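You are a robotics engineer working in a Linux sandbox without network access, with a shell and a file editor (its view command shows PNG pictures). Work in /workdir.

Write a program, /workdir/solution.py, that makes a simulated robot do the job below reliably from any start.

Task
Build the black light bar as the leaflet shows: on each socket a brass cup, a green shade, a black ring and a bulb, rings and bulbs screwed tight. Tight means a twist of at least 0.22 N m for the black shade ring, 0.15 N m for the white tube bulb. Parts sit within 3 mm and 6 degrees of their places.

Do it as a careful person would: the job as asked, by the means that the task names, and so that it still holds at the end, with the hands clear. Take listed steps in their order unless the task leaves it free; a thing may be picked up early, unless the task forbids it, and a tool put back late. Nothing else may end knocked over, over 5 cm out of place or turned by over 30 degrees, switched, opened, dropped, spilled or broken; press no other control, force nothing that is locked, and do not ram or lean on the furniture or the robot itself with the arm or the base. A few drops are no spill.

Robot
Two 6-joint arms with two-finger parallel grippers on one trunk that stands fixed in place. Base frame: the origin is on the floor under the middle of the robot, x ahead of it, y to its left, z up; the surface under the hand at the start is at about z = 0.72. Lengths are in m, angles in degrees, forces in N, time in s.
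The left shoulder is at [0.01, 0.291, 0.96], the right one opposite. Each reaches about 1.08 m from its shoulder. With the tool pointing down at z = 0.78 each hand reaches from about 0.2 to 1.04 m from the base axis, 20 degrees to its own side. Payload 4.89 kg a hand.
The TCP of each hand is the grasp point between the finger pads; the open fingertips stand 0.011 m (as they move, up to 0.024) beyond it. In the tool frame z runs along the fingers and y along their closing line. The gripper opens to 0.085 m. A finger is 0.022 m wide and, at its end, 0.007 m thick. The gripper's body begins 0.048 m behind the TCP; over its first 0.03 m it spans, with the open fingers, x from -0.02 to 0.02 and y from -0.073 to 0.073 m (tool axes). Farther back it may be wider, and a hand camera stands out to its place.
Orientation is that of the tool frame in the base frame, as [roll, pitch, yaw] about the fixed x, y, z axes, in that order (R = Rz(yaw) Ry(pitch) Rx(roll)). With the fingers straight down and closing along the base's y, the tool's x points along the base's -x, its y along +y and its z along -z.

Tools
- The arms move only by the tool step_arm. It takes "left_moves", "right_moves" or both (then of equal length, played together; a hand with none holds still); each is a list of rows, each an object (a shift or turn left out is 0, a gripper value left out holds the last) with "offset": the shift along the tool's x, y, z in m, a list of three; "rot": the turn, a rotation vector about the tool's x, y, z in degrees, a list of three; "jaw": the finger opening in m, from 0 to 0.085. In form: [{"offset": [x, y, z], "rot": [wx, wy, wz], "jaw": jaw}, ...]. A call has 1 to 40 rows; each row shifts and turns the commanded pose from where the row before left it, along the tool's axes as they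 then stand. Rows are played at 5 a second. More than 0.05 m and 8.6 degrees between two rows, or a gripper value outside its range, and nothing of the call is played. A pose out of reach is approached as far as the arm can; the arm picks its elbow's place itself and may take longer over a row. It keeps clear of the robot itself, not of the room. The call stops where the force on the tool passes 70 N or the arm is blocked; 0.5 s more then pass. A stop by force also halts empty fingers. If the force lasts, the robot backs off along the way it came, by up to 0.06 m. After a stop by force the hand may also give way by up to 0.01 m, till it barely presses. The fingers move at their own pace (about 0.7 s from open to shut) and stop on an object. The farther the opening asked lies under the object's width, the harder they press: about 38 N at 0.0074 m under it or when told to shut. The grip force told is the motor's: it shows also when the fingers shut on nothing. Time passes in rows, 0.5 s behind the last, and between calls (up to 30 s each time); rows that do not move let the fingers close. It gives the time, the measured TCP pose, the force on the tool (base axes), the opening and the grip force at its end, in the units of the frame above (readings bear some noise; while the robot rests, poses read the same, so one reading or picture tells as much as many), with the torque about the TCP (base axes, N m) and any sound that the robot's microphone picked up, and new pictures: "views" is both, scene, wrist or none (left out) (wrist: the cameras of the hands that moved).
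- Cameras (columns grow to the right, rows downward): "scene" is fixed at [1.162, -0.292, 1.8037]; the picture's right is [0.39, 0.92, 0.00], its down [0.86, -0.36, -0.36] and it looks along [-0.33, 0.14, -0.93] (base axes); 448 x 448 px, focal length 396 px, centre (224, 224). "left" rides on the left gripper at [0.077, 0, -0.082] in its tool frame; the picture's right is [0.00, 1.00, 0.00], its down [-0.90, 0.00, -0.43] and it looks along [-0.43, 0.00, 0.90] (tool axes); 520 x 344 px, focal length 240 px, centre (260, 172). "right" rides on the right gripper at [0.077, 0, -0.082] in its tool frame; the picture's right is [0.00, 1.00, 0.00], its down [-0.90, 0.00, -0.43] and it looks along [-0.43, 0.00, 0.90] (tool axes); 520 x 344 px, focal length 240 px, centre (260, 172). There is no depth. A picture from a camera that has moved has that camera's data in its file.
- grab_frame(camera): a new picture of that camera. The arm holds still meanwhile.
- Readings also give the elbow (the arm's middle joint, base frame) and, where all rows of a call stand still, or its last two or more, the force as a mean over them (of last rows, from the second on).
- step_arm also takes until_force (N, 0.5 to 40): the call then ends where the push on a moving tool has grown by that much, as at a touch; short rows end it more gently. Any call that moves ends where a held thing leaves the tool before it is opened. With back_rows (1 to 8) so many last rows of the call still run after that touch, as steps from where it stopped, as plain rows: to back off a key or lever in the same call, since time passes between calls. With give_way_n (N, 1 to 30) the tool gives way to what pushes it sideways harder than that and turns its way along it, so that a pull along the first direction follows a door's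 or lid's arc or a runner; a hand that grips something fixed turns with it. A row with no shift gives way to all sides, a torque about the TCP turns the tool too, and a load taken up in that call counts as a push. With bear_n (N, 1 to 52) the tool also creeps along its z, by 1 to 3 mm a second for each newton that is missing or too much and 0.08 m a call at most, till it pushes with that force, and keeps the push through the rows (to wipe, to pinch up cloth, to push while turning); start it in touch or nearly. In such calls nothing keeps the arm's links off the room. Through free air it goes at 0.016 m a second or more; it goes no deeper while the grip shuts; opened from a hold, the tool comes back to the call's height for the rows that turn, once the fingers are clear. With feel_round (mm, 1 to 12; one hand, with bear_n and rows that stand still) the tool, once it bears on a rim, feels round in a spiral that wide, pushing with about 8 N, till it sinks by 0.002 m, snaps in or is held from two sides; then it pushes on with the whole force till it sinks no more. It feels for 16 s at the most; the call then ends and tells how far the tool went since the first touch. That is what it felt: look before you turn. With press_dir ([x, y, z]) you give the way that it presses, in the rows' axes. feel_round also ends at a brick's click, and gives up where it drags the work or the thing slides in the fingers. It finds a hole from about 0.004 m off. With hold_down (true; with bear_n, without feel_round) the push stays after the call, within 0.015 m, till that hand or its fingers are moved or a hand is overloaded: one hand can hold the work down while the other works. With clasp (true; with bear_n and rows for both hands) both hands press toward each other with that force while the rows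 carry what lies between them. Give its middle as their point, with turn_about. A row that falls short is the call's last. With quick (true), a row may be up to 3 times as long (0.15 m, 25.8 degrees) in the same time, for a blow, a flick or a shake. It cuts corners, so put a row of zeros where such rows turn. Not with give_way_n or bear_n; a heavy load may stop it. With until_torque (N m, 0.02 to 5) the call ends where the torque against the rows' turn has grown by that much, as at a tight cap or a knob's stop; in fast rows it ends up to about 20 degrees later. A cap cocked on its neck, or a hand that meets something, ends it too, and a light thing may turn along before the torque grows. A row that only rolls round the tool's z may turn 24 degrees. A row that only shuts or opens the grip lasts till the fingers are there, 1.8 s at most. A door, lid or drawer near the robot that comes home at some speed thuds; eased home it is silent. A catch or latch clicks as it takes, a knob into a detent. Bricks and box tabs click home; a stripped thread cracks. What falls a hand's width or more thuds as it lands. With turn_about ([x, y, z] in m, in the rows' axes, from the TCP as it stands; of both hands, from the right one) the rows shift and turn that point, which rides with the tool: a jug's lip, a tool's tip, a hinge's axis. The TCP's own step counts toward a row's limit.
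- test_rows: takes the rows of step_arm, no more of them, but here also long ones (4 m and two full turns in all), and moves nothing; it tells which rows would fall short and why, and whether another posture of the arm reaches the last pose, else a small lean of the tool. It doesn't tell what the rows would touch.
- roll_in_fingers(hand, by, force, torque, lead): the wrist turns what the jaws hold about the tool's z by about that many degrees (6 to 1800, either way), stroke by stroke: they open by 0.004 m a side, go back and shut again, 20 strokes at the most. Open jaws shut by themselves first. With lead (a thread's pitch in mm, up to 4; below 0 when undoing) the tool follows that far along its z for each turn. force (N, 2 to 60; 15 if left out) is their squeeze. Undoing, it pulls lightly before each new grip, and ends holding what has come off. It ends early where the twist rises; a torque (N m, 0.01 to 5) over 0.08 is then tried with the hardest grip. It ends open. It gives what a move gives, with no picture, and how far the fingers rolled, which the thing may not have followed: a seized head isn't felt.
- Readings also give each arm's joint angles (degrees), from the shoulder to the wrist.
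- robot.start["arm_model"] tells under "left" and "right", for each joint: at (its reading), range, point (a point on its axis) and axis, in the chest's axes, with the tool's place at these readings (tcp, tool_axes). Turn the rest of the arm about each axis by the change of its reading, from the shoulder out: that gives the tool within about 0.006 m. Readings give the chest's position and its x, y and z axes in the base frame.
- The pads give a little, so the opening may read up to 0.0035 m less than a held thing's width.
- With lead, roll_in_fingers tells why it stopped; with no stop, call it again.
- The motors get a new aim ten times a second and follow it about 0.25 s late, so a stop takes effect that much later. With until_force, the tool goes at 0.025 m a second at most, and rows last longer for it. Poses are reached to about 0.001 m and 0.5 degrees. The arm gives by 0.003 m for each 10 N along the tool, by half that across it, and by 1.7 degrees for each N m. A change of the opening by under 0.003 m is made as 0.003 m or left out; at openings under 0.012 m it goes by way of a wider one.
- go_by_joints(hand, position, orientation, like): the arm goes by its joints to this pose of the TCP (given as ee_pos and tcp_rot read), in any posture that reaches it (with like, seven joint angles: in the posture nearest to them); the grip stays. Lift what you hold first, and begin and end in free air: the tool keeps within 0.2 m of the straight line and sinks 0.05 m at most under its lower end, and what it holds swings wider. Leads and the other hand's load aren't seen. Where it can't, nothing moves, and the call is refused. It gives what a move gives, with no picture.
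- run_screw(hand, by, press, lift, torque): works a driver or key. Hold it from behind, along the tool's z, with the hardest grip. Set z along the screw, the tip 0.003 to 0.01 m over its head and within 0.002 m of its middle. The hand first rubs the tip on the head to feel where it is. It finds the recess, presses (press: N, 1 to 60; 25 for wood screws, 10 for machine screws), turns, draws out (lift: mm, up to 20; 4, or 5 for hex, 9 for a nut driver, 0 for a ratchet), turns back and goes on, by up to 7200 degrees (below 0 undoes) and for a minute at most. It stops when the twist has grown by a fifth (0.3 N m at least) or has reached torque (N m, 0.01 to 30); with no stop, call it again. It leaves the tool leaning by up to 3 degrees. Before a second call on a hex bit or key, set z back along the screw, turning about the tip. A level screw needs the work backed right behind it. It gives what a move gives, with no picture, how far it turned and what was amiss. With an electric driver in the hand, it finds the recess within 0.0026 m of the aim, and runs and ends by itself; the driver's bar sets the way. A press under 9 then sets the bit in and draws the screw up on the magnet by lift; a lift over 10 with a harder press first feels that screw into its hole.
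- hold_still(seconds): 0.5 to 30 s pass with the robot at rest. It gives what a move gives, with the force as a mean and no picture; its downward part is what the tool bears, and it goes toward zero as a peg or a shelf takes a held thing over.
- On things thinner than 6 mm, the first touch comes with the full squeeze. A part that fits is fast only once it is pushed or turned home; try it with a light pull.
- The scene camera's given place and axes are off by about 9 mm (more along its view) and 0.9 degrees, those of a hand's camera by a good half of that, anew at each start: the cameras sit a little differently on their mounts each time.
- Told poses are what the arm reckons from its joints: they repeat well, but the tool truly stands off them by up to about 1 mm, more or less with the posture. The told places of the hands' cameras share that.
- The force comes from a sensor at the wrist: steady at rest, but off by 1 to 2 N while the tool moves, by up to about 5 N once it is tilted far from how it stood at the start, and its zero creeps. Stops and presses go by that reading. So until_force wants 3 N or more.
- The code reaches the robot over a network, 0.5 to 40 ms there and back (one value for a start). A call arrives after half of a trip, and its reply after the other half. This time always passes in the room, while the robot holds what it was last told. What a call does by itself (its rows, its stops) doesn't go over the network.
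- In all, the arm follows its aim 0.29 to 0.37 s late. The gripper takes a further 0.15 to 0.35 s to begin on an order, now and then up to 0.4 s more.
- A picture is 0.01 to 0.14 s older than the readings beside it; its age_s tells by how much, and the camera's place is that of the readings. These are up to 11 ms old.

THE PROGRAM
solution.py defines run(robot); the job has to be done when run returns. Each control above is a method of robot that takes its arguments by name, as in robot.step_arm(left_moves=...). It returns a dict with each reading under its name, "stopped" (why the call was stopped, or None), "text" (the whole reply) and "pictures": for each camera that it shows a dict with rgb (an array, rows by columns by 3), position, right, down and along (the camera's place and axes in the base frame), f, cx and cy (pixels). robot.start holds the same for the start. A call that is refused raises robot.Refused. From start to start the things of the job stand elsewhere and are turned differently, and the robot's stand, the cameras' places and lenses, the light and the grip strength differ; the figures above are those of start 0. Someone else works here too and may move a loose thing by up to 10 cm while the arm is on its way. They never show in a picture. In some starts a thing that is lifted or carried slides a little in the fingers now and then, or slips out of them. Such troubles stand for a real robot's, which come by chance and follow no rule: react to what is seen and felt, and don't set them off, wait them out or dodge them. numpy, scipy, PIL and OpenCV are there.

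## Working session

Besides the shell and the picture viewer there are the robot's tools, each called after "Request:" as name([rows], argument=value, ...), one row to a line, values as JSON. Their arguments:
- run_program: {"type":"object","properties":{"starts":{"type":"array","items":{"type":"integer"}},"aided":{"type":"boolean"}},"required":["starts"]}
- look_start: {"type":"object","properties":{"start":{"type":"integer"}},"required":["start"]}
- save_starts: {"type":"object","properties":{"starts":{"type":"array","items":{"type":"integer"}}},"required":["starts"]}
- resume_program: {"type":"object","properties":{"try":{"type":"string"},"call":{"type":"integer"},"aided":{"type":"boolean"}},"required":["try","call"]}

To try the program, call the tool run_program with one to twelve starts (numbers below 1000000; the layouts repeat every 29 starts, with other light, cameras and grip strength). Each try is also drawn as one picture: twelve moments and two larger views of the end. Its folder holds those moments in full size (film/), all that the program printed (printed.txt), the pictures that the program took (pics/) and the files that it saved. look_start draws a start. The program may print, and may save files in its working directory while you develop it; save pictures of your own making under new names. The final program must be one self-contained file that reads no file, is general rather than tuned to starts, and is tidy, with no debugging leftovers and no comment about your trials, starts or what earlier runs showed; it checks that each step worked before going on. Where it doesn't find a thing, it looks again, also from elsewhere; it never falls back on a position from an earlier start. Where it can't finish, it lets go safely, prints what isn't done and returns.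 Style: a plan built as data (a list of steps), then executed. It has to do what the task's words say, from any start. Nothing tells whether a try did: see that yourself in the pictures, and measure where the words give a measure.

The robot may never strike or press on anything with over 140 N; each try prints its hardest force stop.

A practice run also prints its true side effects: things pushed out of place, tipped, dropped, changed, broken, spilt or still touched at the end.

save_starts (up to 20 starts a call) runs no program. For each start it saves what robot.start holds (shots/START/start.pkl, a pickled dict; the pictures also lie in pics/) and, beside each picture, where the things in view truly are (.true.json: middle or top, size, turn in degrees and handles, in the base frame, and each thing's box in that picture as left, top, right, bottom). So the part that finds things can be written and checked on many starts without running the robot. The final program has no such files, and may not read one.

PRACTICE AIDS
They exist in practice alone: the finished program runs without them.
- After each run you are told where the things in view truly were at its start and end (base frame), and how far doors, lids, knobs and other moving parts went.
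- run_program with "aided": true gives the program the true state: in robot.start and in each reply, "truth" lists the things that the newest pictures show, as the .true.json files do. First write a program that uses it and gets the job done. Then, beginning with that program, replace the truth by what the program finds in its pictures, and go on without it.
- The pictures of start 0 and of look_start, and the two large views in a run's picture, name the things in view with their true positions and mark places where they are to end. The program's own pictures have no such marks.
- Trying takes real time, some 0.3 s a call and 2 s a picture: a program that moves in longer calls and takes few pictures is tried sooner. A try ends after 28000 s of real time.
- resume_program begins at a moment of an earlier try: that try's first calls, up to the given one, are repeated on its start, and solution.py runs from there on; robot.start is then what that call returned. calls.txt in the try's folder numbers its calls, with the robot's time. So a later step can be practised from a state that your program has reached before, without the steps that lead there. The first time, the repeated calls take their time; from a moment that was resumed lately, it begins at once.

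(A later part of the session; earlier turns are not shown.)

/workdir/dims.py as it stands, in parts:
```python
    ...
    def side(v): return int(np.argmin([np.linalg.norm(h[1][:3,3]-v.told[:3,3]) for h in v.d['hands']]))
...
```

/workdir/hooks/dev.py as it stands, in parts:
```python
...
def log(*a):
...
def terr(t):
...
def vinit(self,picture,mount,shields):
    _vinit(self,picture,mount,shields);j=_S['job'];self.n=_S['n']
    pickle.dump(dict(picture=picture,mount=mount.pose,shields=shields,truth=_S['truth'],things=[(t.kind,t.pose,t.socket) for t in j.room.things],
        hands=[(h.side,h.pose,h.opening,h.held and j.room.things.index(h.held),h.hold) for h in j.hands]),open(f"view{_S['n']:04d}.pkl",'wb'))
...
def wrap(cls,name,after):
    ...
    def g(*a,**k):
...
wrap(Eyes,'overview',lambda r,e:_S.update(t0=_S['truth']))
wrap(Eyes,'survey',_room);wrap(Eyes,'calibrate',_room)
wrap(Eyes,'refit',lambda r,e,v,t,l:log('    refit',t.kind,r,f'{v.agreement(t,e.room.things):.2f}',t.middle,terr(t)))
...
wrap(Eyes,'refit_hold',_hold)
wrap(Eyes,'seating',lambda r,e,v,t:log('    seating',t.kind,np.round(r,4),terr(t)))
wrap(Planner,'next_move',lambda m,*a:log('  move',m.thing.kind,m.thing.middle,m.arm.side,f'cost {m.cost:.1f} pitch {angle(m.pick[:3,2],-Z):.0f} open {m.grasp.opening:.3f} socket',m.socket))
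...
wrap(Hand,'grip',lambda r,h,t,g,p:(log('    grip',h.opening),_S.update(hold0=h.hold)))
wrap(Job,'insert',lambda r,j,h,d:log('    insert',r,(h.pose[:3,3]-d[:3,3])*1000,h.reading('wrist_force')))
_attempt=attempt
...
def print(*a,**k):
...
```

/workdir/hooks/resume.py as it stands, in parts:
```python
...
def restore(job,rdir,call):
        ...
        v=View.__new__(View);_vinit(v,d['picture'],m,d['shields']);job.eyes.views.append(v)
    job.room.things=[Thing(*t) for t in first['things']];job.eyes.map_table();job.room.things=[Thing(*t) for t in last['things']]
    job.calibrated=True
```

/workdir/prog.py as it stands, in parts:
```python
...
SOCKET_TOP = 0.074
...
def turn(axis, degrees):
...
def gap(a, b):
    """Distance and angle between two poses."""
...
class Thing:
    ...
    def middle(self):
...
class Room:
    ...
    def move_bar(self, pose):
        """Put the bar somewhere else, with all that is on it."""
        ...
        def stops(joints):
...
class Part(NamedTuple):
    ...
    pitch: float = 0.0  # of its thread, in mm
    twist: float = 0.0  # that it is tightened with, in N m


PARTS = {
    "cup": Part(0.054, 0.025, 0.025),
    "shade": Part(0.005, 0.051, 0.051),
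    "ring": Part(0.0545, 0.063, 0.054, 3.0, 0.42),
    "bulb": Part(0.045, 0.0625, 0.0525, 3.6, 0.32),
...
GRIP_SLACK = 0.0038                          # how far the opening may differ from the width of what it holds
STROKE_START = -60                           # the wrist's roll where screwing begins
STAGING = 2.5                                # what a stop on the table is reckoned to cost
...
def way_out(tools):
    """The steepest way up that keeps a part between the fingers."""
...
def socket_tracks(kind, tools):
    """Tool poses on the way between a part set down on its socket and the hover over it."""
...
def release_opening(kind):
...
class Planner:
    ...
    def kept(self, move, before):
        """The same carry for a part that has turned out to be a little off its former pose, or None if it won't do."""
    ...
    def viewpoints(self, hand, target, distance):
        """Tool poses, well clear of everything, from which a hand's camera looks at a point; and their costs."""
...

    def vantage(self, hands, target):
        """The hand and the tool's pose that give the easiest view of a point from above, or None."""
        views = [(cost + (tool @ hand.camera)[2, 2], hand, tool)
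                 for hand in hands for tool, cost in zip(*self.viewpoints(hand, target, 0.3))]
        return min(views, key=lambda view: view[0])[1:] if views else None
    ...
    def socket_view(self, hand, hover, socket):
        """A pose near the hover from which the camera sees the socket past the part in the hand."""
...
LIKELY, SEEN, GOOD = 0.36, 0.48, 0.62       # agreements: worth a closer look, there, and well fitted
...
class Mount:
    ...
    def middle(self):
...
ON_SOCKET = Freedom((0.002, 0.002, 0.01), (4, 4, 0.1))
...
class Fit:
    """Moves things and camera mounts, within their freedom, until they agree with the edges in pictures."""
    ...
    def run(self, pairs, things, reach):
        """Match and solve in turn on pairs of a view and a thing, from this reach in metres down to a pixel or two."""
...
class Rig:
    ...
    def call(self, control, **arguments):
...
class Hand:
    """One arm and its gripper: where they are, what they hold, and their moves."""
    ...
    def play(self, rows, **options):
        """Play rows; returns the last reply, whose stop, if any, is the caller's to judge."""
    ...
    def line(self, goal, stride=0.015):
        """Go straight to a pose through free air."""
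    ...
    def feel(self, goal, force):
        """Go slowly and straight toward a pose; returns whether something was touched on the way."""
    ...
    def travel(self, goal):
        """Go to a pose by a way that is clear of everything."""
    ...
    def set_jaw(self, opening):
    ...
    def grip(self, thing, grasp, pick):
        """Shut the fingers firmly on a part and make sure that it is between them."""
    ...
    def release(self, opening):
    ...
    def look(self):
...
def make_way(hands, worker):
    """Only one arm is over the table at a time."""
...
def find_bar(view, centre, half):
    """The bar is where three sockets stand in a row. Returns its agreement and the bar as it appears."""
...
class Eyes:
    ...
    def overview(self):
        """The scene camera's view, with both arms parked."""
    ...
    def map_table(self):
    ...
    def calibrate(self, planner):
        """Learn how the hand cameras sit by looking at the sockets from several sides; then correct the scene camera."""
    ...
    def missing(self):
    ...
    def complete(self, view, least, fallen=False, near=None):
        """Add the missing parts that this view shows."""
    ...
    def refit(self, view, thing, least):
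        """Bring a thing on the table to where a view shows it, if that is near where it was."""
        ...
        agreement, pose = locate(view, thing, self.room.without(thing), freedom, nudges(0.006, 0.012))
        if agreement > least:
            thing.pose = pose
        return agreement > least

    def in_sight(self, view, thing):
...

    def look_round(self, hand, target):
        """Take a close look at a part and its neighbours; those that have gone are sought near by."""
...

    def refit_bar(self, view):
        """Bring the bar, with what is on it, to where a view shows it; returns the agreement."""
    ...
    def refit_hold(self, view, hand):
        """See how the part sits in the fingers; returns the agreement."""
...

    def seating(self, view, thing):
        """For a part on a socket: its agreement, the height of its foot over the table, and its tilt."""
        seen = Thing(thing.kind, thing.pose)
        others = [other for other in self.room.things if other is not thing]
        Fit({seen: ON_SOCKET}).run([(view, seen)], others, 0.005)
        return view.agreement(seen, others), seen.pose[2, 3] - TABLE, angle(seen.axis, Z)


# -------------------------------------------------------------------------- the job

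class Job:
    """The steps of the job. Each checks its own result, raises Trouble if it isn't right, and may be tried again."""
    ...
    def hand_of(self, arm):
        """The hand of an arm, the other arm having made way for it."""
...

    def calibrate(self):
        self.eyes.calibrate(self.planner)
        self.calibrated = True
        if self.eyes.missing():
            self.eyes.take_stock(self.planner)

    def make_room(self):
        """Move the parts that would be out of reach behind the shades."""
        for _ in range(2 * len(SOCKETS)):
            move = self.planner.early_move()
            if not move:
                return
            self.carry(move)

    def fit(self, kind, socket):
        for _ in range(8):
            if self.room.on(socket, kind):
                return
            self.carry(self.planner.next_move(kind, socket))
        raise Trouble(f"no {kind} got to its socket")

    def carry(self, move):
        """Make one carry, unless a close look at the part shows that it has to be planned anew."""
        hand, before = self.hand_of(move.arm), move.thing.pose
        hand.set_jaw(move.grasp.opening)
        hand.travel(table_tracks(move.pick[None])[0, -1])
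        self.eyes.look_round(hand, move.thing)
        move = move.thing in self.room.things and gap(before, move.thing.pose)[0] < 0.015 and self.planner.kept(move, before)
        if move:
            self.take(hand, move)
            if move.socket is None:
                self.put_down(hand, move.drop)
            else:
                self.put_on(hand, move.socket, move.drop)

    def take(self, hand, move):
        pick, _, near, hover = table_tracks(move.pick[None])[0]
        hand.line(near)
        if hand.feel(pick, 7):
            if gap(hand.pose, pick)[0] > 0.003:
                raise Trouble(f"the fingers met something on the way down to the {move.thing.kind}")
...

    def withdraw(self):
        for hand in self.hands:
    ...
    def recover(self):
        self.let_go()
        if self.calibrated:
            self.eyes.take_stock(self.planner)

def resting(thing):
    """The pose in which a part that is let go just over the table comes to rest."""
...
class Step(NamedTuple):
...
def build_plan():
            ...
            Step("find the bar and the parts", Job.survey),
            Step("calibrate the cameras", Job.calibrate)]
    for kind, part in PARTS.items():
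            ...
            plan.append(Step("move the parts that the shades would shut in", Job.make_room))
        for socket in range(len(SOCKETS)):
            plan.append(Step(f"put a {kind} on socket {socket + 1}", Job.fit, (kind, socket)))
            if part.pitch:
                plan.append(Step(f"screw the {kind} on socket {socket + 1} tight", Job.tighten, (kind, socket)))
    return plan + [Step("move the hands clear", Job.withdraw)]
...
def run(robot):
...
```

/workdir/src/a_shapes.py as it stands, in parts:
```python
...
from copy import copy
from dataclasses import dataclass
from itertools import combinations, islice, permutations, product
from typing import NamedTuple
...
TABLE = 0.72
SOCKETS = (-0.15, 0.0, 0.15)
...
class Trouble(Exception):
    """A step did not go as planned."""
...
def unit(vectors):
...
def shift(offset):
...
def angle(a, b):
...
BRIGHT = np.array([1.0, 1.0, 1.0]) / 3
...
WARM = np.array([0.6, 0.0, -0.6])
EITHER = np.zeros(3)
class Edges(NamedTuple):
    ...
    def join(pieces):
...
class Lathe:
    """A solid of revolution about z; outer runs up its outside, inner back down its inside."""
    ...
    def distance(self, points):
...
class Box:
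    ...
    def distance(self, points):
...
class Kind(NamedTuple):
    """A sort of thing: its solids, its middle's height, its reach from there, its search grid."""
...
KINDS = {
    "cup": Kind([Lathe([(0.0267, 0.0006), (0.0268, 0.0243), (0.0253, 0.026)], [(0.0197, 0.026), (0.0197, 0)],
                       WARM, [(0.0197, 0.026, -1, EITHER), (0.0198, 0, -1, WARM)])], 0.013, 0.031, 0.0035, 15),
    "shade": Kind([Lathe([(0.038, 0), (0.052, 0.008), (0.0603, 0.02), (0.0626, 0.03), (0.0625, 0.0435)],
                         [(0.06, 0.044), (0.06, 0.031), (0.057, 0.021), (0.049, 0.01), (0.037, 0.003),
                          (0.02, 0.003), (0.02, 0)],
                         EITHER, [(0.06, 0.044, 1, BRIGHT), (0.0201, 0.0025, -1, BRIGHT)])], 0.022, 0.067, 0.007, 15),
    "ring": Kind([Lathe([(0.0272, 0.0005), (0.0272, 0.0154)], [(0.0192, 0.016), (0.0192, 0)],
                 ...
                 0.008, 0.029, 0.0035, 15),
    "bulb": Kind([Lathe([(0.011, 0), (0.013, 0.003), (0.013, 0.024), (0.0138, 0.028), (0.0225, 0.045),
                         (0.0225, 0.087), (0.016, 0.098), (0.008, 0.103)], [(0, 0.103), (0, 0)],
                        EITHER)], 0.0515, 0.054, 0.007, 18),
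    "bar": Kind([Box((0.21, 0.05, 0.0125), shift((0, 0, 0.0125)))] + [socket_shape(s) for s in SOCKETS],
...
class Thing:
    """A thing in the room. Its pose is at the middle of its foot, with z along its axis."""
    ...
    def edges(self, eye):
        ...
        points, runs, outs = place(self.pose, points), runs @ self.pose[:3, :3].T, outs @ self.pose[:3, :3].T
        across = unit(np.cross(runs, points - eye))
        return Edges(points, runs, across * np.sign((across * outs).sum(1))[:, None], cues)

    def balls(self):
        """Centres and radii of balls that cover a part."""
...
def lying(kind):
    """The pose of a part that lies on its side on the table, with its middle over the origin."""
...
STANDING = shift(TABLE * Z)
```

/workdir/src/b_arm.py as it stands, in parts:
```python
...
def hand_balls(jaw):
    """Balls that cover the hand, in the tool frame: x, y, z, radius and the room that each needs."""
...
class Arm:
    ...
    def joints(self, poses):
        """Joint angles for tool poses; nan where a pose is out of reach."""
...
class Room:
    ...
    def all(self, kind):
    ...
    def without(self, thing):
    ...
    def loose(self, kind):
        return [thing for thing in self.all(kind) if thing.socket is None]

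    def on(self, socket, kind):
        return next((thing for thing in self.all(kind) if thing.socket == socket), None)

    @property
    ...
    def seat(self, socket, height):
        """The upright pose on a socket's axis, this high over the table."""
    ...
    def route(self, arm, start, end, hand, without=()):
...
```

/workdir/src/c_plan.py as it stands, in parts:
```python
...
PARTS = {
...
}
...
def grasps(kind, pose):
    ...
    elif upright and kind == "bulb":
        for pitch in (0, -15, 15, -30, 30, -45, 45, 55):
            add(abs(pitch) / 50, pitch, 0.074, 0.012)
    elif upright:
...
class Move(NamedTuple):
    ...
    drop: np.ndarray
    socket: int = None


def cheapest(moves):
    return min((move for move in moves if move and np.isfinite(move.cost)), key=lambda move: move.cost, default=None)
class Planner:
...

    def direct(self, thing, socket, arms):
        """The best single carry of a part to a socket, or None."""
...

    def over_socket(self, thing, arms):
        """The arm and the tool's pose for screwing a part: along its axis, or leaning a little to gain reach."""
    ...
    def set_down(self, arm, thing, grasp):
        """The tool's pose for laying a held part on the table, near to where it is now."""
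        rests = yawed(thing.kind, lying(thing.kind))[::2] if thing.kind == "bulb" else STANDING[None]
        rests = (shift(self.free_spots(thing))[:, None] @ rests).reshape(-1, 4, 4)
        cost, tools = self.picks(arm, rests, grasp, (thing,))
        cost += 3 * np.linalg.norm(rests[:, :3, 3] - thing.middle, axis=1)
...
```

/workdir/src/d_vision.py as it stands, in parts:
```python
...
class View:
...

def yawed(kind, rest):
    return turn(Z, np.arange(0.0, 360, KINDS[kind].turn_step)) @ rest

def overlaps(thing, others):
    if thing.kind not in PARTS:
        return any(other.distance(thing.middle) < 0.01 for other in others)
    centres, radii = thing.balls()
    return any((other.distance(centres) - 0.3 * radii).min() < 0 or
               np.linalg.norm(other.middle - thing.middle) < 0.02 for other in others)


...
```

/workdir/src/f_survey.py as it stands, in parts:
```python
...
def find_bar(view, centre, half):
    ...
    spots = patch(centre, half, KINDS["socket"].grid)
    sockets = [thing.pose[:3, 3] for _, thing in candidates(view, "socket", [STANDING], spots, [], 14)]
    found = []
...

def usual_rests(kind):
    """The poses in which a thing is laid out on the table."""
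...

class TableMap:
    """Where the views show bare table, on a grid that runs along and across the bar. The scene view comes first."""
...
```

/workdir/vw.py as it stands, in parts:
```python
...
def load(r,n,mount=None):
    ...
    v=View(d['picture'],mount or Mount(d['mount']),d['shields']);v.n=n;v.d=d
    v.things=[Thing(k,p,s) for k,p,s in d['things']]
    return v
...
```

```bash
cd /workdir && cp -r src src_v1 && python3 - <<'EOF'
import re
def sub(f,a,b,n=1):
    s=open(f).read();assert s.count(a)>=1,(f,a);open(f,'w').write(s.replace(a,b) if n==0 else s.replace(a,b,n))
f='src/a_shapes.py'
sub(f,"from dataclasses import dataclass\n","from dataclasses import dataclass, field\n")
sub(f,'''    "cup": Kind([Lathe([(0.0267, 0.0006), (0.0268, 0.0243), (0.0253, 0.026)], [(0.0197, 0.026), (0.0197, 0)],
                       WARM, [(0.0197, 0.026, -1, EITHER), (0.0198, 0, -1, WARM)])], 0.013, 0.031, 0.0035, 15),
    "shade": Kind([Lathe([(0.038, 0), (0.052, 0.008), (0.0603, 0.02), (0.0626, 0.03), (0.0625, 0.0435)],''',
'''    "cup": Kind([Lathe([(0.0265, 0.0008), (0.0266, 0.0243), (0.0253, 0.026)], [(0.0197, 0.026), (0.0197, 0)],
                       WARM, [(0.0197, 0.026, -1, EITHER), (0.0199, 0, -1, WARM)])], 0.013, 0.031, 0.0035, 15),
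    "shade": Kind([Lathe([(0.038, 0), (0.052, 0.008), (0.0607, 0.02), (0.0626, 0.03), (0.0625, 0.043)],''')
sub(f,"EITHER, [(0.06, 0.044, 1, BRIGHT)","EITHER, [(0.0598, 0.044, 1, BRIGHT)")
sub(f,'''    "bulb": Kind([Lathe([(0.011, 0), (0.013, 0.003), (0.013, 0.024), (0.0138, 0.028), (0.0225, 0.045),
                         (0.0225, 0.087), (0.016, 0.098), (0.008, 0.103)], [(0, 0.103), (0, 0)],
                        EITHER)], 0.0515, 0.054, 0.007, 18),''','''    "bulb": Kind([Lathe([(0.009, 0.0012), (0.0126, 0.005), (0.0128, 0.024), (0.0138, 0.028), (0.0225, 0.046),
                         (0.0225, 0.087), (0.0154, 0.098), (0.0086, 0.1025)], [(0, 0.103), (0, 0)],
                        BRIGHT)], 0.0515, 0.054, 0.007, 18),''')
sub(f,'''    socket: int = None

    @property
    def axis''','''    socket: int = None                          # the socket that it is on
    seated: bool = False                        # whether it sits there as it should
    refused: set = field(default_factory=set)   # the sockets whose thread doesn't take it
    rolled: float = 0.0                         # how far it has been screwed
    tight: bool = False

    @property
    def axis''')
sub(f,'''        across = unit(np.cross(runs, points - eye))
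        return''','''        across = unit(np.cross(runs, points - eye))
        if self.kind == "bulb" and self.pose[2, 3] > TABLE + 0.035:     # it may stand before a shade that is whiter
            cues = 0 * cues
        return''')
f='src/b_arm.py'
sub(f,'''        return [thing for thing in self.all(kind) if thing.socket is None]

    def on(self, socket, kind):
        return next((thing for thing in self.all(kind) if thing.socket == socket), None)
''','''        return [thing for thing in self.all(kind) if not thing.seated]

    def seated(self, kind):
        return [thing for thing in self.all(kind) if thing.seated]

    def on_table(self):
        return [thing for thing in self.things if thing.kind in PARTS and thing.socket is None]

    def open_to(self, part):
        """The sockets that still need such a part and have not refused this one."""
        taken = {other.socket for other in self.all(part.kind) if other is not part}
        free = [socket for socket in range(len(SOCKETS)) if socket not in taken]
        return [socket for socket in free if socket not in part.refused] or free
''')
f='src/d_vision.py'
sub(f,'''    centres, radii = thing.balls()
    return any(''','''    centres, radii = thing.balls()
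    if thing.kind == "bulb" and thing.axis[2] > 0.8:
        others = [other for other in others if other.kind != "block"]
    return any(''')

f='src/c_plan.py'
s=open(f).read()
a=s.index("    def direct(self");b=s.index("    def over_socket")
s=s[:a]+'''    def best_socket(self, arm, thing, hold, sockets):
        """Of these sockets the easiest, the tool's pose there, and the mean cost of all; None if none is in reach."""
        options = [(*self.set_on(arm, thing, hold, socket), socket) for socket in sockets]
        cost, drop, socket = min(options, key=lambda option: option[0], default=(np.inf, None, None))
        if np.isfinite(cost):
            return socket, drop, max(cost, np.mean([min(option[0], 2 * STAGING) for option in options]))
        return None

    def direct(self, thing, sockets):
        """The best single carry of a part to one of these sockets, with a grasp that suits the others too; or None."""
        best = None
        for grasp in grasps(thing.kind, thing.pose):
            if best and grasp.cost > best.cost:
                break
            for arm in self.room.arms if grasp.sets else ():
                taking, pick = self.pick(arm, thing, grasp)
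                goal = np.isfinite(taking) and self.best_socket(arm, thing, grasp.pose, sockets)
                if goal:
                    socket, drop, setting = goal
                    best = cheapest([best, Move(taking + setting, arm, thing, grasp, pick, drop, socket)])
        return best

    def free_rests(self, thing, count=40):
        """Poses in which a part could rest on open places of the table."""
        spots, others = self.room.spots, self.room.without(thing) + self.room.bounds
        room = np.min([other.distance(spots + (TABLE + 0.015) * Z) for other in others], axis=0)
        chosen = []
        for index in np.argsort(-room):
            if room[index] > KINDS[thing.kind].size + 0.01 and len(chosen) < count:
                if all(np.linalg.norm(spots[index] - spot) > 0.055 for spot in chosen):
                    chosen.append(spots[index])
        return (shift(np.reshape(chosen, (-1, 1, 3))) @ usual_rests(thing.kind)).reshape(-1, 4, 4)

    def onward(self, thing, rests, sockets):
        """What it would cost to bring a part from each of these resting poses to one of the sockets."""
        cost = np.full(len(rests), np.inf)
        for arm in self.room.arms if len(rests) else ():
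            ways = [(self.best_socket(arm, thing, grasp.pose, sockets), grasp) for grasp in grasps(thing.kind, rests[0])
                    if grasp.sets and grasp.cost < 0.7]
            ways = [(goal[2], grasp) for goal, grasp in ways if goal]
            for setting, grasp in sorted(ways, key=lambda way: way[0] + way[1].cost)[:4]:
                cost = np.minimum(cost, setting + self.picks(arm, rests, grasp, (thing,))[0])
        return cost

    def aside(self, thing, sockets=(), later=None):
        """The best carry of a part to another place on the table, from where it can later go to one of the sockets."""
        rests, moves = self.free_rests(thing), []
        extra = np.linalg.norm(rests[:, :3, 3] - thing.middle, axis=1)
        if sockets:
            extra += (later or self).onward(thing, rests, sockets)
        best = np.argsort(extra)[:min(np.isfinite(extra).sum(), 150)]
        for arm in self.room.arms if len(best) else ():
            ways = [(*self.pick(arm, thing, grasp), grasp) for grasp in grasps(thing.kind, thing.pose)]
            for taking, pick, grasp in sorted(ways, key=lambda way: way[0])[:8]:
                if np.isfinite(taking):
                    cost, drops = self.picks(arm, rests[best], grasp, (thing,))
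                    cost += extra[best] - grasp.cost
                    moves.append(Move(STAGING + taking + cost.min(), arm, thing, grasp, pick, drops[cost.argmin()]))
        return cheapest(moves)

    def shared_out(self, parts, sockets):
        """The carry to the first of the sockets when the parts are shared out among them at the least cost; or None."""
        moves = {(part, socket): self.direct(part, [socket]) for part in parts for socket in sockets}
        cost = {key: min(move.cost, 2 * STAGING) if move else 2 * STAGING for key, move in moves.items()}
        orders = [order for order in permutations(parts) if moves[order[0], sockets[0]]]
        order = min(orders, key=lambda order: sum(cost[key] for key in zip(order, sockets)), default=None)
        return order and moves[order[0], sockets[0]]

    def next_move(self, kind):
        """The next carry that brings a part of this kind nearer to a socket. One that sits wrongly comes first."""
        room = self.room
        parts = [part for part in room.loose(kind) if part.socket is not None][:1] or room.loose(kind)
        if not parts:
            raise Trouble(f"a {kind} is missing")
        if kind == "bulb":      # which socket's thread takes a bulb shows only when it is set in
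            goals = {part: room.open_to(part) for part in parts}
            move = cheapest(self.direct(part, goals[part]) for part in parts)
        else:
            goals = {part: room.open_to(parts[0])[:1] for part in parts}
            move = self.shared_out(parts, room.open_to(parts[0]))
        if not move or move.cost > STAGING + 1:
            move = cheapest([move] + [self.aside(part, goals[part]) for part in parts])
        if not move:
            move = cheapest(self.aside(other) for other in room.on_table()
                            if any(0 < np.linalg.norm(other.middle - part.middle) < 0.12 for part in parts))
        if not move:
            raise Trouble(f"no {kind} can be reached")
        return move

    def early_move(self):
        """A carry that takes a part from where the shades, once they are on, would bar the way to it; or None."""
        room = copy(self.room)
        room.things = [thing for thing in room.things if thing.kind != "shade"]
        room.things += [Thing("shade", room.seat(socket, PARTS["shade"].home), socket) for socket in range(len(SOCKETS))]
        later, parts = Planner(room), room.loose("ring") + room.loose("bulb")
        for part in parts:
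            cost = np.inf
            for grasp, arm in product(grasps(part.kind, part.pose), room.arms):
                if cost > STAGING:
                    cost = min(cost, later.picks(arm, part.pose[None], grasp, parts)[0][0] - grasp.cost / 2)
            move = self.aside(part, [1], later) if cost > STAGING else None
            if move and move.cost < cost + 2 * STAGING:
                return move
        return None

'''+s[b:]
s=s.replace('''        rests = yawed(thing.kind, lying(thing.kind))[::2] if thing.kind == "bulb" else STANDING[None]
        rests = (shift(self.free_spots(thing))[:, None] @ rests).reshape(-1, 4, 4)
''','''        rests = self.free_rests(thing)
''')
s=s.replace('''        for pitch in (0, -15, 15, -30, 30, -45, 45, 55):
            add(abs(pitch) / 50, pitch, 0.074, 0.012)''','''        for pitch in (36, -36, 43, -43, 50, -50, 57):       # steep enough to lay it down with
            add((abs(pitch) - 36) / 50, pitch, 0.072, 0.011)''')
open(f,'w').write(s)

# usual_rests / yawed move to shapes
f='src/f_survey.py'
s=open(f).read()
a=s.index("def usual_rests");b=s.index("class TableMap")
ur=s[a:b];s=s[:a]+s[b:];open(f,'w').write(s)
f='src/d_vision.py'
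s=open(f).read()
a=s.index("def yawed");b=s.index("def overlaps")
yw=s[a:b];s=s[:a]+s[b:];open(f,'w').write(s)
f='src/a_shapes.py'
s=open(f).read()
s+="\n\n"+yw+ur.replace("[STANDING]","STANDING[None]").rstrip()+"\n"
open(f,'w').write(s)
EOF
cat > tplan.py <<'EOF'
from world import *
import sys,time,random
for i in map(int,sys.argv[1:]):
    room=full_room(i);P=Planner(room);t0=time.time();out=[]
    def do(m):
        a=m.arm;h1=a.joints(table_tracks(m.pick[None])[0,-1]);room.route(a,a.PARKED,h1,hand_balls(m.grasp.opening))
        m.thing.pose=m.drop@np.linalg.inv(m.grasp.pose);m.thing.socket=m.socket
        out.append(f"{m.thing.kind[0]}{a.side[0].upper()}{m.cost:.1f}/{angle(m.pick[:3,2],-Z):.0f}"+('*' if m.socket is None else f'>{m.socket}'))
    def scr(t):
        a,tool=P.over_socket(t,room.arms);out[-1]+=f"[{a.side[0]}{angle(tool[:3,2],-Z):.0f}]";t.pose=room.seat(t.socket,PARTS[t.kind].home)
    try:
      for kind in ('cup','shade','ring'):
        for n in range(6 if kind=='shade' else 0):
            m=P.early_move()
            if not m: break
            out.append('EARLY');do(m)
        for n in range(9):
            if not room.loose(kind): break
            m=P.next_move(kind);do(m)
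            if m.socket is not None:
                m.thing.seated=True
                if kind=='ring': scr(m.thing)
    except Trouble as e: out.append('!!! '+str(e))
    print(i,f'{time.time()-t0:.0f}s',' '.join(out),flush=True)
    bulbs=room.all('bulb');p0=[b.pose for b in bulbs]
    for perm in permutations(range(3)):
        out=[];t0=time.time()
        for b,p in zip(bulbs,p0): b.pose,b.socket,b.seated,b.refused=p,None,False,set()
        try:
          for n in range(14):
            if not room.loose('bulb'): break
            m=P.next_move('bulb');do(m);t=m.thing
            while t.socket is not None:
                if perm[bulbs.index(t)]==t.socket: t.seated=True;scr(t);break
                t.refused.add(t.socket);g=P.best_socket(m.arm,t,m.grasp.pose,room.open_to(t))
                if not g: t.pose=room.seat(t.socket,.0525);out[-1]+='!';break
                t.socket=g[0];t.pose=room.seat(t.socket,.0625);out[-1]+=f'>{g[0]}'
          else: out.append('!!! loop')
        except Trouble as e: out.append('!!! '+str(e))
        print('   ',perm,f'{time.time()-t0:.0f}s',' '.join(out),flush=True)
EOF
python3 build.py; export OMP_NUM_THREADS=1; (timeout 560 python3 tplan.py 0 7 > o1.txt 2>&1 &) ; timeout 560 python3 tplan.py 3 10 22 > o2.txt 2>&1; sleep 20; cat o1.txt o2.txt
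```

```text
0 18s cR0.2/0>0 cR0.7/14>1 cR2.0/28>2 EARLY bR5.7/36* sR0.0/0>0 sR0.0/0>1 sL0.0/0>2 rR0.6/0>0[r0] rR0.9/7>1[r0] rR1.5/14>2[l3]
    (0, 1, 2) 16s bR0.3/36>1[r0] bL2.8/30>2[l5] bL4.4/33* bR0.4/29>0[r0]
    (0, 2, 1) 15s bR0.3/36>1>0>2[l5] bL2.8/30>1[r0] bL4.4/33* bR0.4/29>0[r0]
    (1, 0, 2) 4s bR0.3/36>1>0[r0] bL0.5/30>1>2[l5] bL1.7/31>1[r0]
    (1, 2, 0) 5s bR0.3/36>1>0>2[l5] bL2.8/30>1! bR0.0/36>0[r0] bL1.7/31>1[r0]
    (2, 0, 1) 4s bR0.3/36>1>0[r0] bL0.5/30>1[r0] bL1.3/31>2[l5]
    (2, 1, 0) 6s bR0.3/36>1[r0] bL2.8/30>2! bR0.0/36>0[r0] bL1.3/31>2[l5]
7 16s cR0.2/0>0 cR0.8/14>1 cR3.1/28>2 EARLY bR7.9/31* sR0.0/0>0 sR0.0/0>1 sL0.0/0>2 rR0.7/0>0[r0] rR2.0/21>1[r0] rR2.0/21>2[l3]
    (0, 1, 2) 3s bR0.0/36>1[r0] bL1.2/36>2>0[r0] bL2.0/29>2[l5]
    (0, 2, 1) 3s bR0.0/36>1>0>2[l5] bL1.2/36>1>0[r0] bL2.0/29>1[r0]
    (1, 0, 2) 2s bR0.0/36>1>0[r0] bL0.4/29>1[r0] bL2.0/29>2[l5]
    (1, 2, 0) 11s bR0.0/36>1>0>2[l5] bL1.2/36>1[r0] bL3.5/31* bR0.4/29>0[r0]
    (2, 0, 1) 2s bR0.0/36>1>0[r0] bL0.4/29>1>2[l5] bL2.0/29>1[r0]
    (2, 1, 0) 11s bR0.0/36>1[r0] bL1.2/36>2[l5] bL3.5/31* bR0.4/29>0[r0]
3 10s cR0.7/7>0 cR0.2/0>1 cR0.4/7>2 sR0.0/0>0 sR0.0/0>1 sL0.0/0>2 rR0.6/0>0[r0] rR1.6/14>1[r0] rR1.2/14>2[l0]
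    (0, 1, 2) 13s bR0.0/36>1[r0] bL1.3/31>2[l0] bL3.3/31* bL0.3/29>0[r0]
    (0, 2, 1) 13s bR0.0/36>1>0>2[l0] bL1.3/31>1[r0] bL3.3/31* bL0.3/29>0[r0]
    (1, 0, 2) 11s bR0.0/36>1>0[r0] bL1.3/31>2[l0] bL3.4/9* bL0.3/29>1[r0]
    (1, 2, 0) 11s bR0.0/36>1>0>2[l0] bL1.3/31>1>0[r0] bL3.4/9* bL0.3/29>1[r0]
    (2, 0, 1) 11s bR0.0/36>1>0[r0] bL1.3/31>2>1[r0] bL3.4/9* bL0.3/29>2[l0]
    (2, 1, 0) 11s bR0.0/36>1[r0] bL1.3/31>2>0[r0] bL3.4/9* bL0.3/29>2[l0]
10 20s cR0.2/0>0 cR2.0/28>1 cR1.3/21>2 EARLY rR6.7/28* EARLY bL6.9/31* sR0.0/0>0 sR0.0/0>1 sL0.0/0>2 rR0.6/0>0[r0] rR0.9/7>1[r0] rR1.5/14>2[l3]
    (0, 1, 2) 10s bL0.7/29>1>2[l5] bL0.9/29>1[r0] bL3.6/9* bR0.4/36>0[r0]
    (0, 2, 1) 11s bL0.7/29>1[r0] bL0.9/29>2[l5] bL3.6/9* bR0.4/36>0[r0]
    (1, 0, 2) 11s bL0.7/29>1>2[l5] bL0.9/29>1>0[r0] bL3.3/9* bL0.3/36>1[r0]
    (1, 2, 0) 10s bL0.7/29>1>2>0[r0] bL0.4/29>1>2[l5] bL3.3/9* bL0.3/36>1[r0]
    (2, 0, 1) 11s bL0.7/29>1[r0] bL0.9/29>2>0[r0] bL3.3/9* bL0.3/36>2[l5]
    (2, 1, 0) 11s bL0.7/29>1>2>0[r0] bL0.4/29>1[r0] bL3.3/9* bL0.3/36>2[l5]
22 22s cR0.4/7>0 cR0.6/7>1 cR1.0/14>2 EARLY bR5.5/18* sR0.0/0>0 sR0.0/0>1 sR0.0/0>2 rR0.6/0>0[r0] rR0.8/0>1[r0] rR3.8/28>2[r0]
    (0, 1, 2) 13s bR0.3/57>1>0>2[r3] bR2.5/57>1[r0] bL3.5/21* bR0.3/43>0[r0]
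    (0, 2, 1) 12s bR0.3/57>1[r0] bR2.5/57>0>2[r3] bL3.5/21* bR0.3/43>0[r0]
    (1, 0, 2) 4s bR0.3/57>1>0>2[r3] bR2.5/57>1>0[r0] bL2.1/31>1[r0]
    (1, 2, 0) 3s bR0.3/57>1>0[r0] bL0.4/29>2[r3] bL2.1/31>1[r0]
    (2, 0, 1) 4s bR0.3/57>1[r0] bR2.5/57>0[r0] bL2.1/31>2[r3]
    (2, 1, 0) 3s bR0.3/57>1>0[r0] bL0.4/29>2>1[r0] bL2.1/31>2[r3]
```

```bash
cd /workdir && python3 - <<'EOF'
def sub(f,a,b):
    s=open(f).read();assert s.count(a)==1,(f,a,s.count(a));open(f,'w').write(s.replace(a,b))
f='src/g_job.py'
s=open(f).read()
a=s.index("    def calibrate(self):");b=s.index("    def withdraw(self):")
s=s[:a]+'''    def calibrate(self):
        self.eyes.calibrate(self.planner)
        self.calibrated = True

    def take_stock(self):
        self.eyes.take_stock(self.planner)

    def make_room(self):
        """Move the parts that would be out of reach behind the shades."""
        for _ in range(2 * len(SOCKETS)):
            move = self.planner.early_move()
            if not move:
                return
            self.carry(move)

    def fit(self, kind, count):
        """Bring parts of a kind to the sockets until this many sit there."""
        for _ in range(8):
            if len(self.room.seated(kind)) >= count:
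                return
            self.carry(self.planner.next_move(kind))
        raise Trouble(f"no {kind} got to its socket")

    def screw(self, kind, count):
        """Screw parts of a kind down until this many are tight; one whose thread doesn't take is set on anew."""
        for _ in range(5):
            self.fit(kind, count)
            slack = [thing for thing in self.room.seated(kind) if not thing.tight]
            if not slack:
                return
            self.tighten(slack[0])
        raise Trouble(f"the {kind} doesn't get tight")

    def carry(self, move):
        """Make one carry, unless a close look at the part shows that it has to be planned anew."""
        hand, before = self.hand_of(move.arm), move.thing.pose
        hand.set_jaw(move.grasp.opening)
        hand.travel(table_tracks(move.pick[None])[0, -1])
        self.eyes.look_round(hand, move.thing)
        move = move.thing in self.room.things and gap(before, move.thing.pose)[0] < 0.015 and self.planner.kept(move, before)
        if move:
            self.take(hand, move)
            if move.socket is None:
                self.put_down(hand, move.drop)
            else:
                self.put_on(hand, move.socket, move.drop)

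    def take(self, hand, move):
        pick, _, near, hover = table_tracks(move.pick[None])[0]
        hand.line(near)
        if hand.feel(pick, 7):
            if gap(hand.pose, pick)[0] > 0.003:
                raise Trouble(f"the fingers met something on the way down to the {move.thing.kind}")
            hand.line(shift(0.001 * way_out(pick)) @ hand.pose)
        hand.grip(move.thing, move.grasp, pick)
        move.thing.socket, move.thing.rolled = None, 0.0
        hand.line(hover, 0.01)

    def put_down(self, hand, drop):
        """Lay the held part on the table."""
        thing = hand.held
        drop, near, _, hover = table_tracks(drop[None])[0]
        hand.travel(hover)
        hand.line(near, 0.01)
        hand.feel(shift(-0.003 * Z) @ drop, 5)
        hand.release(hand.grasp.opening)
        thing.pose = resting(thing)
        hand.line(hover, 0.01)

    def put_on(self, hand, socket, drop):
        """Set the held part on a socket, let go, and see that it sits there.

        A bulb that sinks past the mouth of the thread would only spin there, so it is taken on to another socket."""
        thing, part = hand.held, PARTS[hand.held.kind]
        while True:
            sunk = self.set_on(hand, socket, drop) < -SEAT_SLACK and thing.kind == "bulb"
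            if sunk:
                thing.refused.add(socket)
            untried = [other for other in self.room.open_to(thing) if sunk and other not in thing.refused]
            goal = self.planner.best_socket(hand.arm, thing, hand.hold, untried)
            if not goal:
                break
            self.lift_off(hand, thing)
            socket, drop, _ = goal
        hand.release(release_opening(thing.kind))
        thing.pose, thing.socket, thing.seated = self.room.seat(socket, part.home if untried else part.set_down), socket, not untried
        self.lift_off(hand, thing)
        self.check_seat(hand, thing)

    def set_on(self, hand, socket, drop):
        """Bring the held part down on a socket by sight and by feel; returns how far over its seat it stops."""
        thing = hand.held
        depth = SOCKET_TOP - PARTS[thing.kind].set_down
        for _ in range(3):
            hand.travel(self.planner.socket_view(hand, socket_tracks(thing.kind, drop[None])[0, -1], socket))
            view = hand.look()
            self.eyes.refit_hold(view, hand)
            if self.eyes.refit_bar(view) < LIKELY:
                raise Trouble("the socket is not where it was")
            cost, drop = self.planner.set_on(hand.arm, thing, hand.hold, socket, like=drop)
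            if not np.isfinite(cost):
                raise Trouble(f"the {thing.kind} has shifted too far in the fingers")
            hand.travel(socket_tracks(thing.kind, drop[None])[0, -1])
            short = self.insert(hand, drop, depth)
            if short < depth - 0.004:
                return short
            self.lift_off(hand, thing)
        raise Trouble(f"the {thing.kind} doesn't go onto its socket")

    def insert(self, hand, drop, depth):
        """Lower the held part till it bears, feeling for the opening if that is on the rim; returns how short it stops."""
        hand.line(shift((depth + 0.006) * Z) @ drop, 0.005)
        short = depth + 0.006
        for force in (6, 9):
            if short > 0.003:
                hand.feel(shift(-(short + 0.009) * Z) @ hand.pose, force)
                short = hand.pose[2, 3] - drop[2, 3]
        if short > depth - 0.004:
            hand.play([Hand.STILL] * 5, bear_n=8, feel_round=5, press_dir=(-hand.pose[2, :3]).tolist())
        return hand.pose[2, 3] - drop[2, 3]

    def lift_off(self, hand, thing):
        """Rise from a part on a socket, with it or without, by as much as takes its foot well over the socket."""
        hand.line(shift(max(TABLE + SOCKET_TOP + 0.015 - thing.pose[2, 3], 0.02) * Z) @ hand.pose, 0.008)

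    def seen_height(self, hand, thing):
        """The height at which a part shows on its socket, from a second side if need be; None if it doesn't show."""
        agreement, height = self.eyes.seating(hand.look(), thing)
        vantage = agreement < GOOD and self.planner.vantage([hand], thing.middle, 0.2)
        if vantage:
            hand.travel(vantage[1])
            agreement, height = max((agreement, height), self.eyes.seating(hand.look(), thing))
        return height if agreement > SEEN else None

    def check_seat(self, hand, thing):
        """Look at a part that was just set on. A threaded one that can't be made out is left for the screwing to prove."""
        part, height = PARTS[thing.kind], self.seen_height(hand, thing)
        if height is None and not part.pitch:
            self.room.things.remove(thing)
            raise Trouble(f"the {thing.kind} is not on its socket")
        if height is not None:
            thing.seated = abs(height - part.set_down) < SEAT_SLACK
            thing.pose = self.room.seat(thing.socket, part.set_down if thing.seated else height)
            if height < part.set_down - SEAT_SLACK:
                self.room.note_refusal(thing)

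    def tighten(self, thing):
        """Screw a part down until the twist rises, and make sure that it went all the way."""
        part, hand = PARTS[thing.kind], self.reach_over(thing)
        fast = self.roll(hand, thing)
        if fast and thing.rolled < 0.85 * part.thread:
            self.roll_back(hand, thing)
        hand.line(shift(0.044 * Z) @ hand.pose, 0.008)
        height = self.seen_height(hand, thing)
        if height is not None and height > part.home + SEAT_SLACK:
            thing.pose, thing.rolled = self.room.seat(thing.socket, height), 0.0
            raise Trouble(f"the {thing.kind} still stands {(height - part.home) * 1000:.0f} mm too high")
        thing.tight = thing.seated = fast
        if not fast:
            self.room.note_refusal(thing)

    def reach_over(self, thing):
        """Put open fingers round a part on its socket from above; returns the hand."""
        arm, tool = self.planner.over_socket(thing, self.room.arms)
        hand = self.hand_of(arm)
        hand.set_jaw(PARTS[thing.kind].width + 0.01)
        hand.travel(shift(0.035 * Z) @ tool)
        self.eyes.refit_bar(hand.look())
        _, tool = self.planner.over_socket(thing, [arm])
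        hand.line(shift(0.025 * Z) @ tool, 0.008)
        if hand.feel(tool, 7):
            raise Trouble(f"the fingers met something on the way down to the {thing.kind}")
        return hand

    def roll(self, hand, thing):
        """Turn a part till it withstands its twist twice running; returns False if it goes on turning instead."""
        part = PARTS[thing.kind]
        for _ in range(8):
            reply = self.rig.call("roll_in_fingers", hand=hand.side, by=max(1.1 * part.thread - thing.rolled, 300),
                                  force=18, torque=part.twist, lead=part.pitch)
            stop, rolled = reply["stopped"], reply.get("fingers rolled", 0.0)
            if stop and "torque asked for" not in stop:
                raise Trouble(f"screwing the {thing.kind} stopped: {stop}")
            thing.rolled += rolled
            thing.pose = self.room.seat(thing.socket, max(part.set_down - part.pitch * thing.rolled / 360_000, part.home))
            if stop and rolled < 40:
                return True
            if not stop and thing.rolled > 1.3 * part.thread:
                break
        return False

'''+s[b:]
s=s.replace('''        if fast and thing.rolled < 0.85 * part.thread:
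            self.roll_back(hand, thing)
''','')
s=s.replace('''            Step("calibrate the cameras", Job.calibrate)]''','''            Step("calibrate the cameras", Job.calibrate),
            Step("make sure of every part", Job.take_stock)]''')
s=s.replace('''        for socket in range(len(SOCKETS)):
            plan.append(Step(f"put a {kind} on socket {socket + 1}", Job.fit, (kind, socket)))
            if part.pitch:
                plan.append(Step(f"screw the {kind} on socket {socket + 1} tight", Job.tighten, (kind, socket)))''','''        for count, which in enumerate(("first", "second", "third"), 1):
            plan.append(Step(f"put on the {which} {kind}", Job.fit, (kind, count)))
            if part.pitch:
                plan.append(Step(f"screw the {which} {kind} tight", Job.screw, (kind, count)))''')
s=s.replace('''        if self.calibrated:
            self.eyes.take_stock(self.planner)''','''        if self.calibrated:
            self.take_stock()''')
open(f,'w').write(s)

f='src/c_plan.py'
sub(f,'''    twist: float = 0.0  # that it is tightened with, in N m
''','''    twist: float = 0.0  # that it is tightened with, in N m

    @property
    def thread(self):
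        """The turn that takes it from where it is set down to where it is home."""
        return (self.set_down - self.home) / self.pitch * 360_000
''')
sub(f,'''STROKE_START =''','''SEAT_SLACK = 0.005                           # how far a height that is seen or felt may be off
STROKE_START =''')
sub(f,'''    def vantage(self, hands, target):''','''    def vantage(self, hands, target, distance=0.3):''')
sub(f,'''self.viewpoints(hand, target, 0.3))]''','''self.viewpoints(hand, target, distance))]''')
f='src/b_arm.py'
sub(f,'''    @property
    def bar(self):''','''    def note_refusal(self, part):
        """The thread of its socket doesn't take this part; if that leaves it no socket, the earlier verdicts are doubted."""
        part.refused.add(part.socket)
        if part.refused.issuperset(self.open_to(part)):
            part.refused = {part.socket}

    @property
    def bar(self):''')

f='src/f_survey.py'
s=open(f).read()
a=s.index("    def look_round(self");b=s.index("    def refit_bar(self")
s=s[:a]+'''    def look_from(self, hand, tool):
        make_way(self.hands, hand)
        hand.travel(tool)
        return hand.look()

    def look_round(self, view, target):
        """Refit a part and its neighbours from a close view; those that have gone are sought near by."""
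        things = self.room.things
        if target.socket is not None:
            self.refit_bar(view)
        near = [thing for thing in self.room.on_table() + self.room.all("block")
                if thing is target or thing.distance(target.middle) < 0.1 and self.in_sight(view, thing)]
        for thing in near:
            if not self.refit(view, thing, SEEN if thing is target else 0.2) and thing.kind in PARTS:
                self.strike_out(thing)
        if any(thing not in things for thing in near):
            self.complete(view, GOOD, near=target.middle)
            if self.missing():
                raise Trouble(f"a {self.missing()[0]} is not where it was thought to be")

    def strike_out(self, thing):
        self.room.things.remove(thing)
        self.phantoms.append(thing.middle)

    def take_stock(self, planner):
        """Look the whole table over; parts that the scene camera shows poorly or not at all are left to the hand cameras."""
        view = self.overview()
        if self.refit_bar(view) < LIKELY:
            self.seek_bar(view)
        for thing in self.room.on_table():
            if self.in_sight(view, thing) and not self.refit(view, thing, LIKELY):
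                self.room.things.remove(thing)
        self.complete(view, SEEN + 0.1)
        self.complete(view, GOOD, fallen=True)
        self.seek(planner)
        self.complete(view, LIKELY, fallen=True)
        if self.missing():
            raise Trouble(f"a {self.missing()[0]} is nowhere to be seen")
        for thing in self.room.on_table():
            if thing in self.room.things and not thing.proven and view.agreement(thing, self.room.things) < GOOD + 0.1:
                vantage = planner.vantage(self.hands, thing.middle, 0.25)
                if not vantage:
                    self.strike_out(thing)
                    raise Trouble(f"what looks like a {thing.kind} lies out of reach")
                self.look_round(self.look_from(*vantage), thing)

    def seek(self, planner):
        for spot in sorted(self.table.spots(0.2, 0.1), key=lambda spot: np.linalg.norm(spot - self.room.bar.middle)):
            vantage = self.missing() and planner.vantage(self.hands, spot + TABLE * Z)
            if vantage:
                self.complete(self.look_from(*vantage), SEEN + 0.1, fallen=True, near=spot)

    def seek_bar(self, view):
        """Find the bar anew after it has been shifted."""
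        bar = self.room.bar
        agreement, found = find_bar(view, bar.middle, 0.3)
        if agreement > SEEN:
            yaw = np.degrees(np.arctan2(*found.pose[1::-1, 0])) + 180 * (found.pose[:3, 0] @ bar.pose[:3, 0] < 0)
            self.room.move_bar(shift(found.middle * (1, 1, 0)) @ STANDING @ turn(Z, yaw))
            self.refit_bar(view)

'''+s[b:]
a=s.index("    def seating(self")
s=s[:a]+'''    def seating(self, view, thing):
        """How well, and at what height over the table, a view shows a part on its socket: set down, home or hung up."""
        others, fits = self.room.without(thing), []
        for height in {PARTS[thing.kind].set_down, PARTS[thing.kind].home, SOCKET_TOP}:
            seen = Thing(thing.kind, self.room.seat(thing.socket, height))
            Fit({seen: ON_SOCKET}).run([(view, seen)], others, 0.004)
            fits.append((view.agreement(seen, others), seen.pose[2, 3] - TABLE))
        return max(fits)
'''
s=s.replace('''        if agreement > least:
            thing.pose = pose
        return agreement > least''','''        if agreement > least:
            thing.pose = pose
        thing.proven |= agreement > GOOD and view.mount is not self.mount
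        return agreement > least''')
open(f,'w').write(s)
sub('src/g_job.py',"self.eyes.look_round(hand, move.thing)","self.eyes.look_round(hand.look(), move.thing)")
sub('src/a_shapes.py','''    socket: int = None                          #''','''    proven: bool = False                        # whether a hand's camera has shown it well
    socket: int = None                          #''')
sub('src/c_plan.py','''room.seat(socket, PARTS["shade"].home), socket) for''','''room.seat(socket, PARTS["shade"].home)) for''')

f='hooks/dev.py'
sub(f,"wrap(Eyes,'seating',lambda r,e,v,t:log('    seating',t.kind,np.round(r,4),terr(t)))","wrap(Eyes,'seating',lambda r,e,v,t:log('    seating',t.kind,t.socket,np.round(r,4),terr(t)))")
sub(f,"wrap(Job,'insert',lambda r,j,h,d:log('    insert',r,","wrap(Job,'insert',lambda r,j,h,d,dp:log('    insert',")
sub(f,"things=[(t.kind,t.pose,t.socket) for t in j.room.things],","things=[(t.kind,t.pose,t.socket) for t in j.room.things],state=[dict(vars(t)) for t in j.room.things],")
sub(f,"wrap(Eyes,'survey',_room);wrap(Eyes,'calibrate',_room)","wrap(Eyes,'calibrate',_room);wrap(Eyes,'take_stock',lambda r,e,p:log('   stock',[(t.kind,t.middle.round(3).tolist()) for t in e.room.on_table()]))\nwrap(Eyes,'strike_out',lambda r,e,t:log('    STRUCK',t.kind,t.middle))\nwrap(Job,'tighten',lambda r,j,t:log('    TIGHT' if t.tight else '    NOTTIGHT',t.kind,t.socket,t.rolled))")
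sub('vw.py',"Thing(k,p,s) for k,p,s in","Thing(k,p,socket=s) for k,p,s in")
sub('hooks/resume.py',"job.room.things=[Thing(*t) for t in first['things']];job.eyes.map_table();job.room.things=[Thing(*t) for t in last['things']]","job.room.things=[Thing(**t) for t in first['state']];job.eyes.map_table();job.room.things=[Thing(**t) for t in last['state']]")
EOF
python3 build.py hooks/dev.py && python3 -m pyflakes prog.py; export OMP_NUM_THREADS=1; cp prog.py /tmp/prog_snapshot.py; (nohup python3 tplan.py 1 2 4 5 6 8 9 11 12 13 14 15 > o1.txt 2>&1 &); (nohup python3 tplan.py 16 17 18 19 20 21 23 24 25 26 27 28 > o2.txt 2>&1 &); sleep 3; echo started
```

```text
started
python3.13: No module named pyflakes
```

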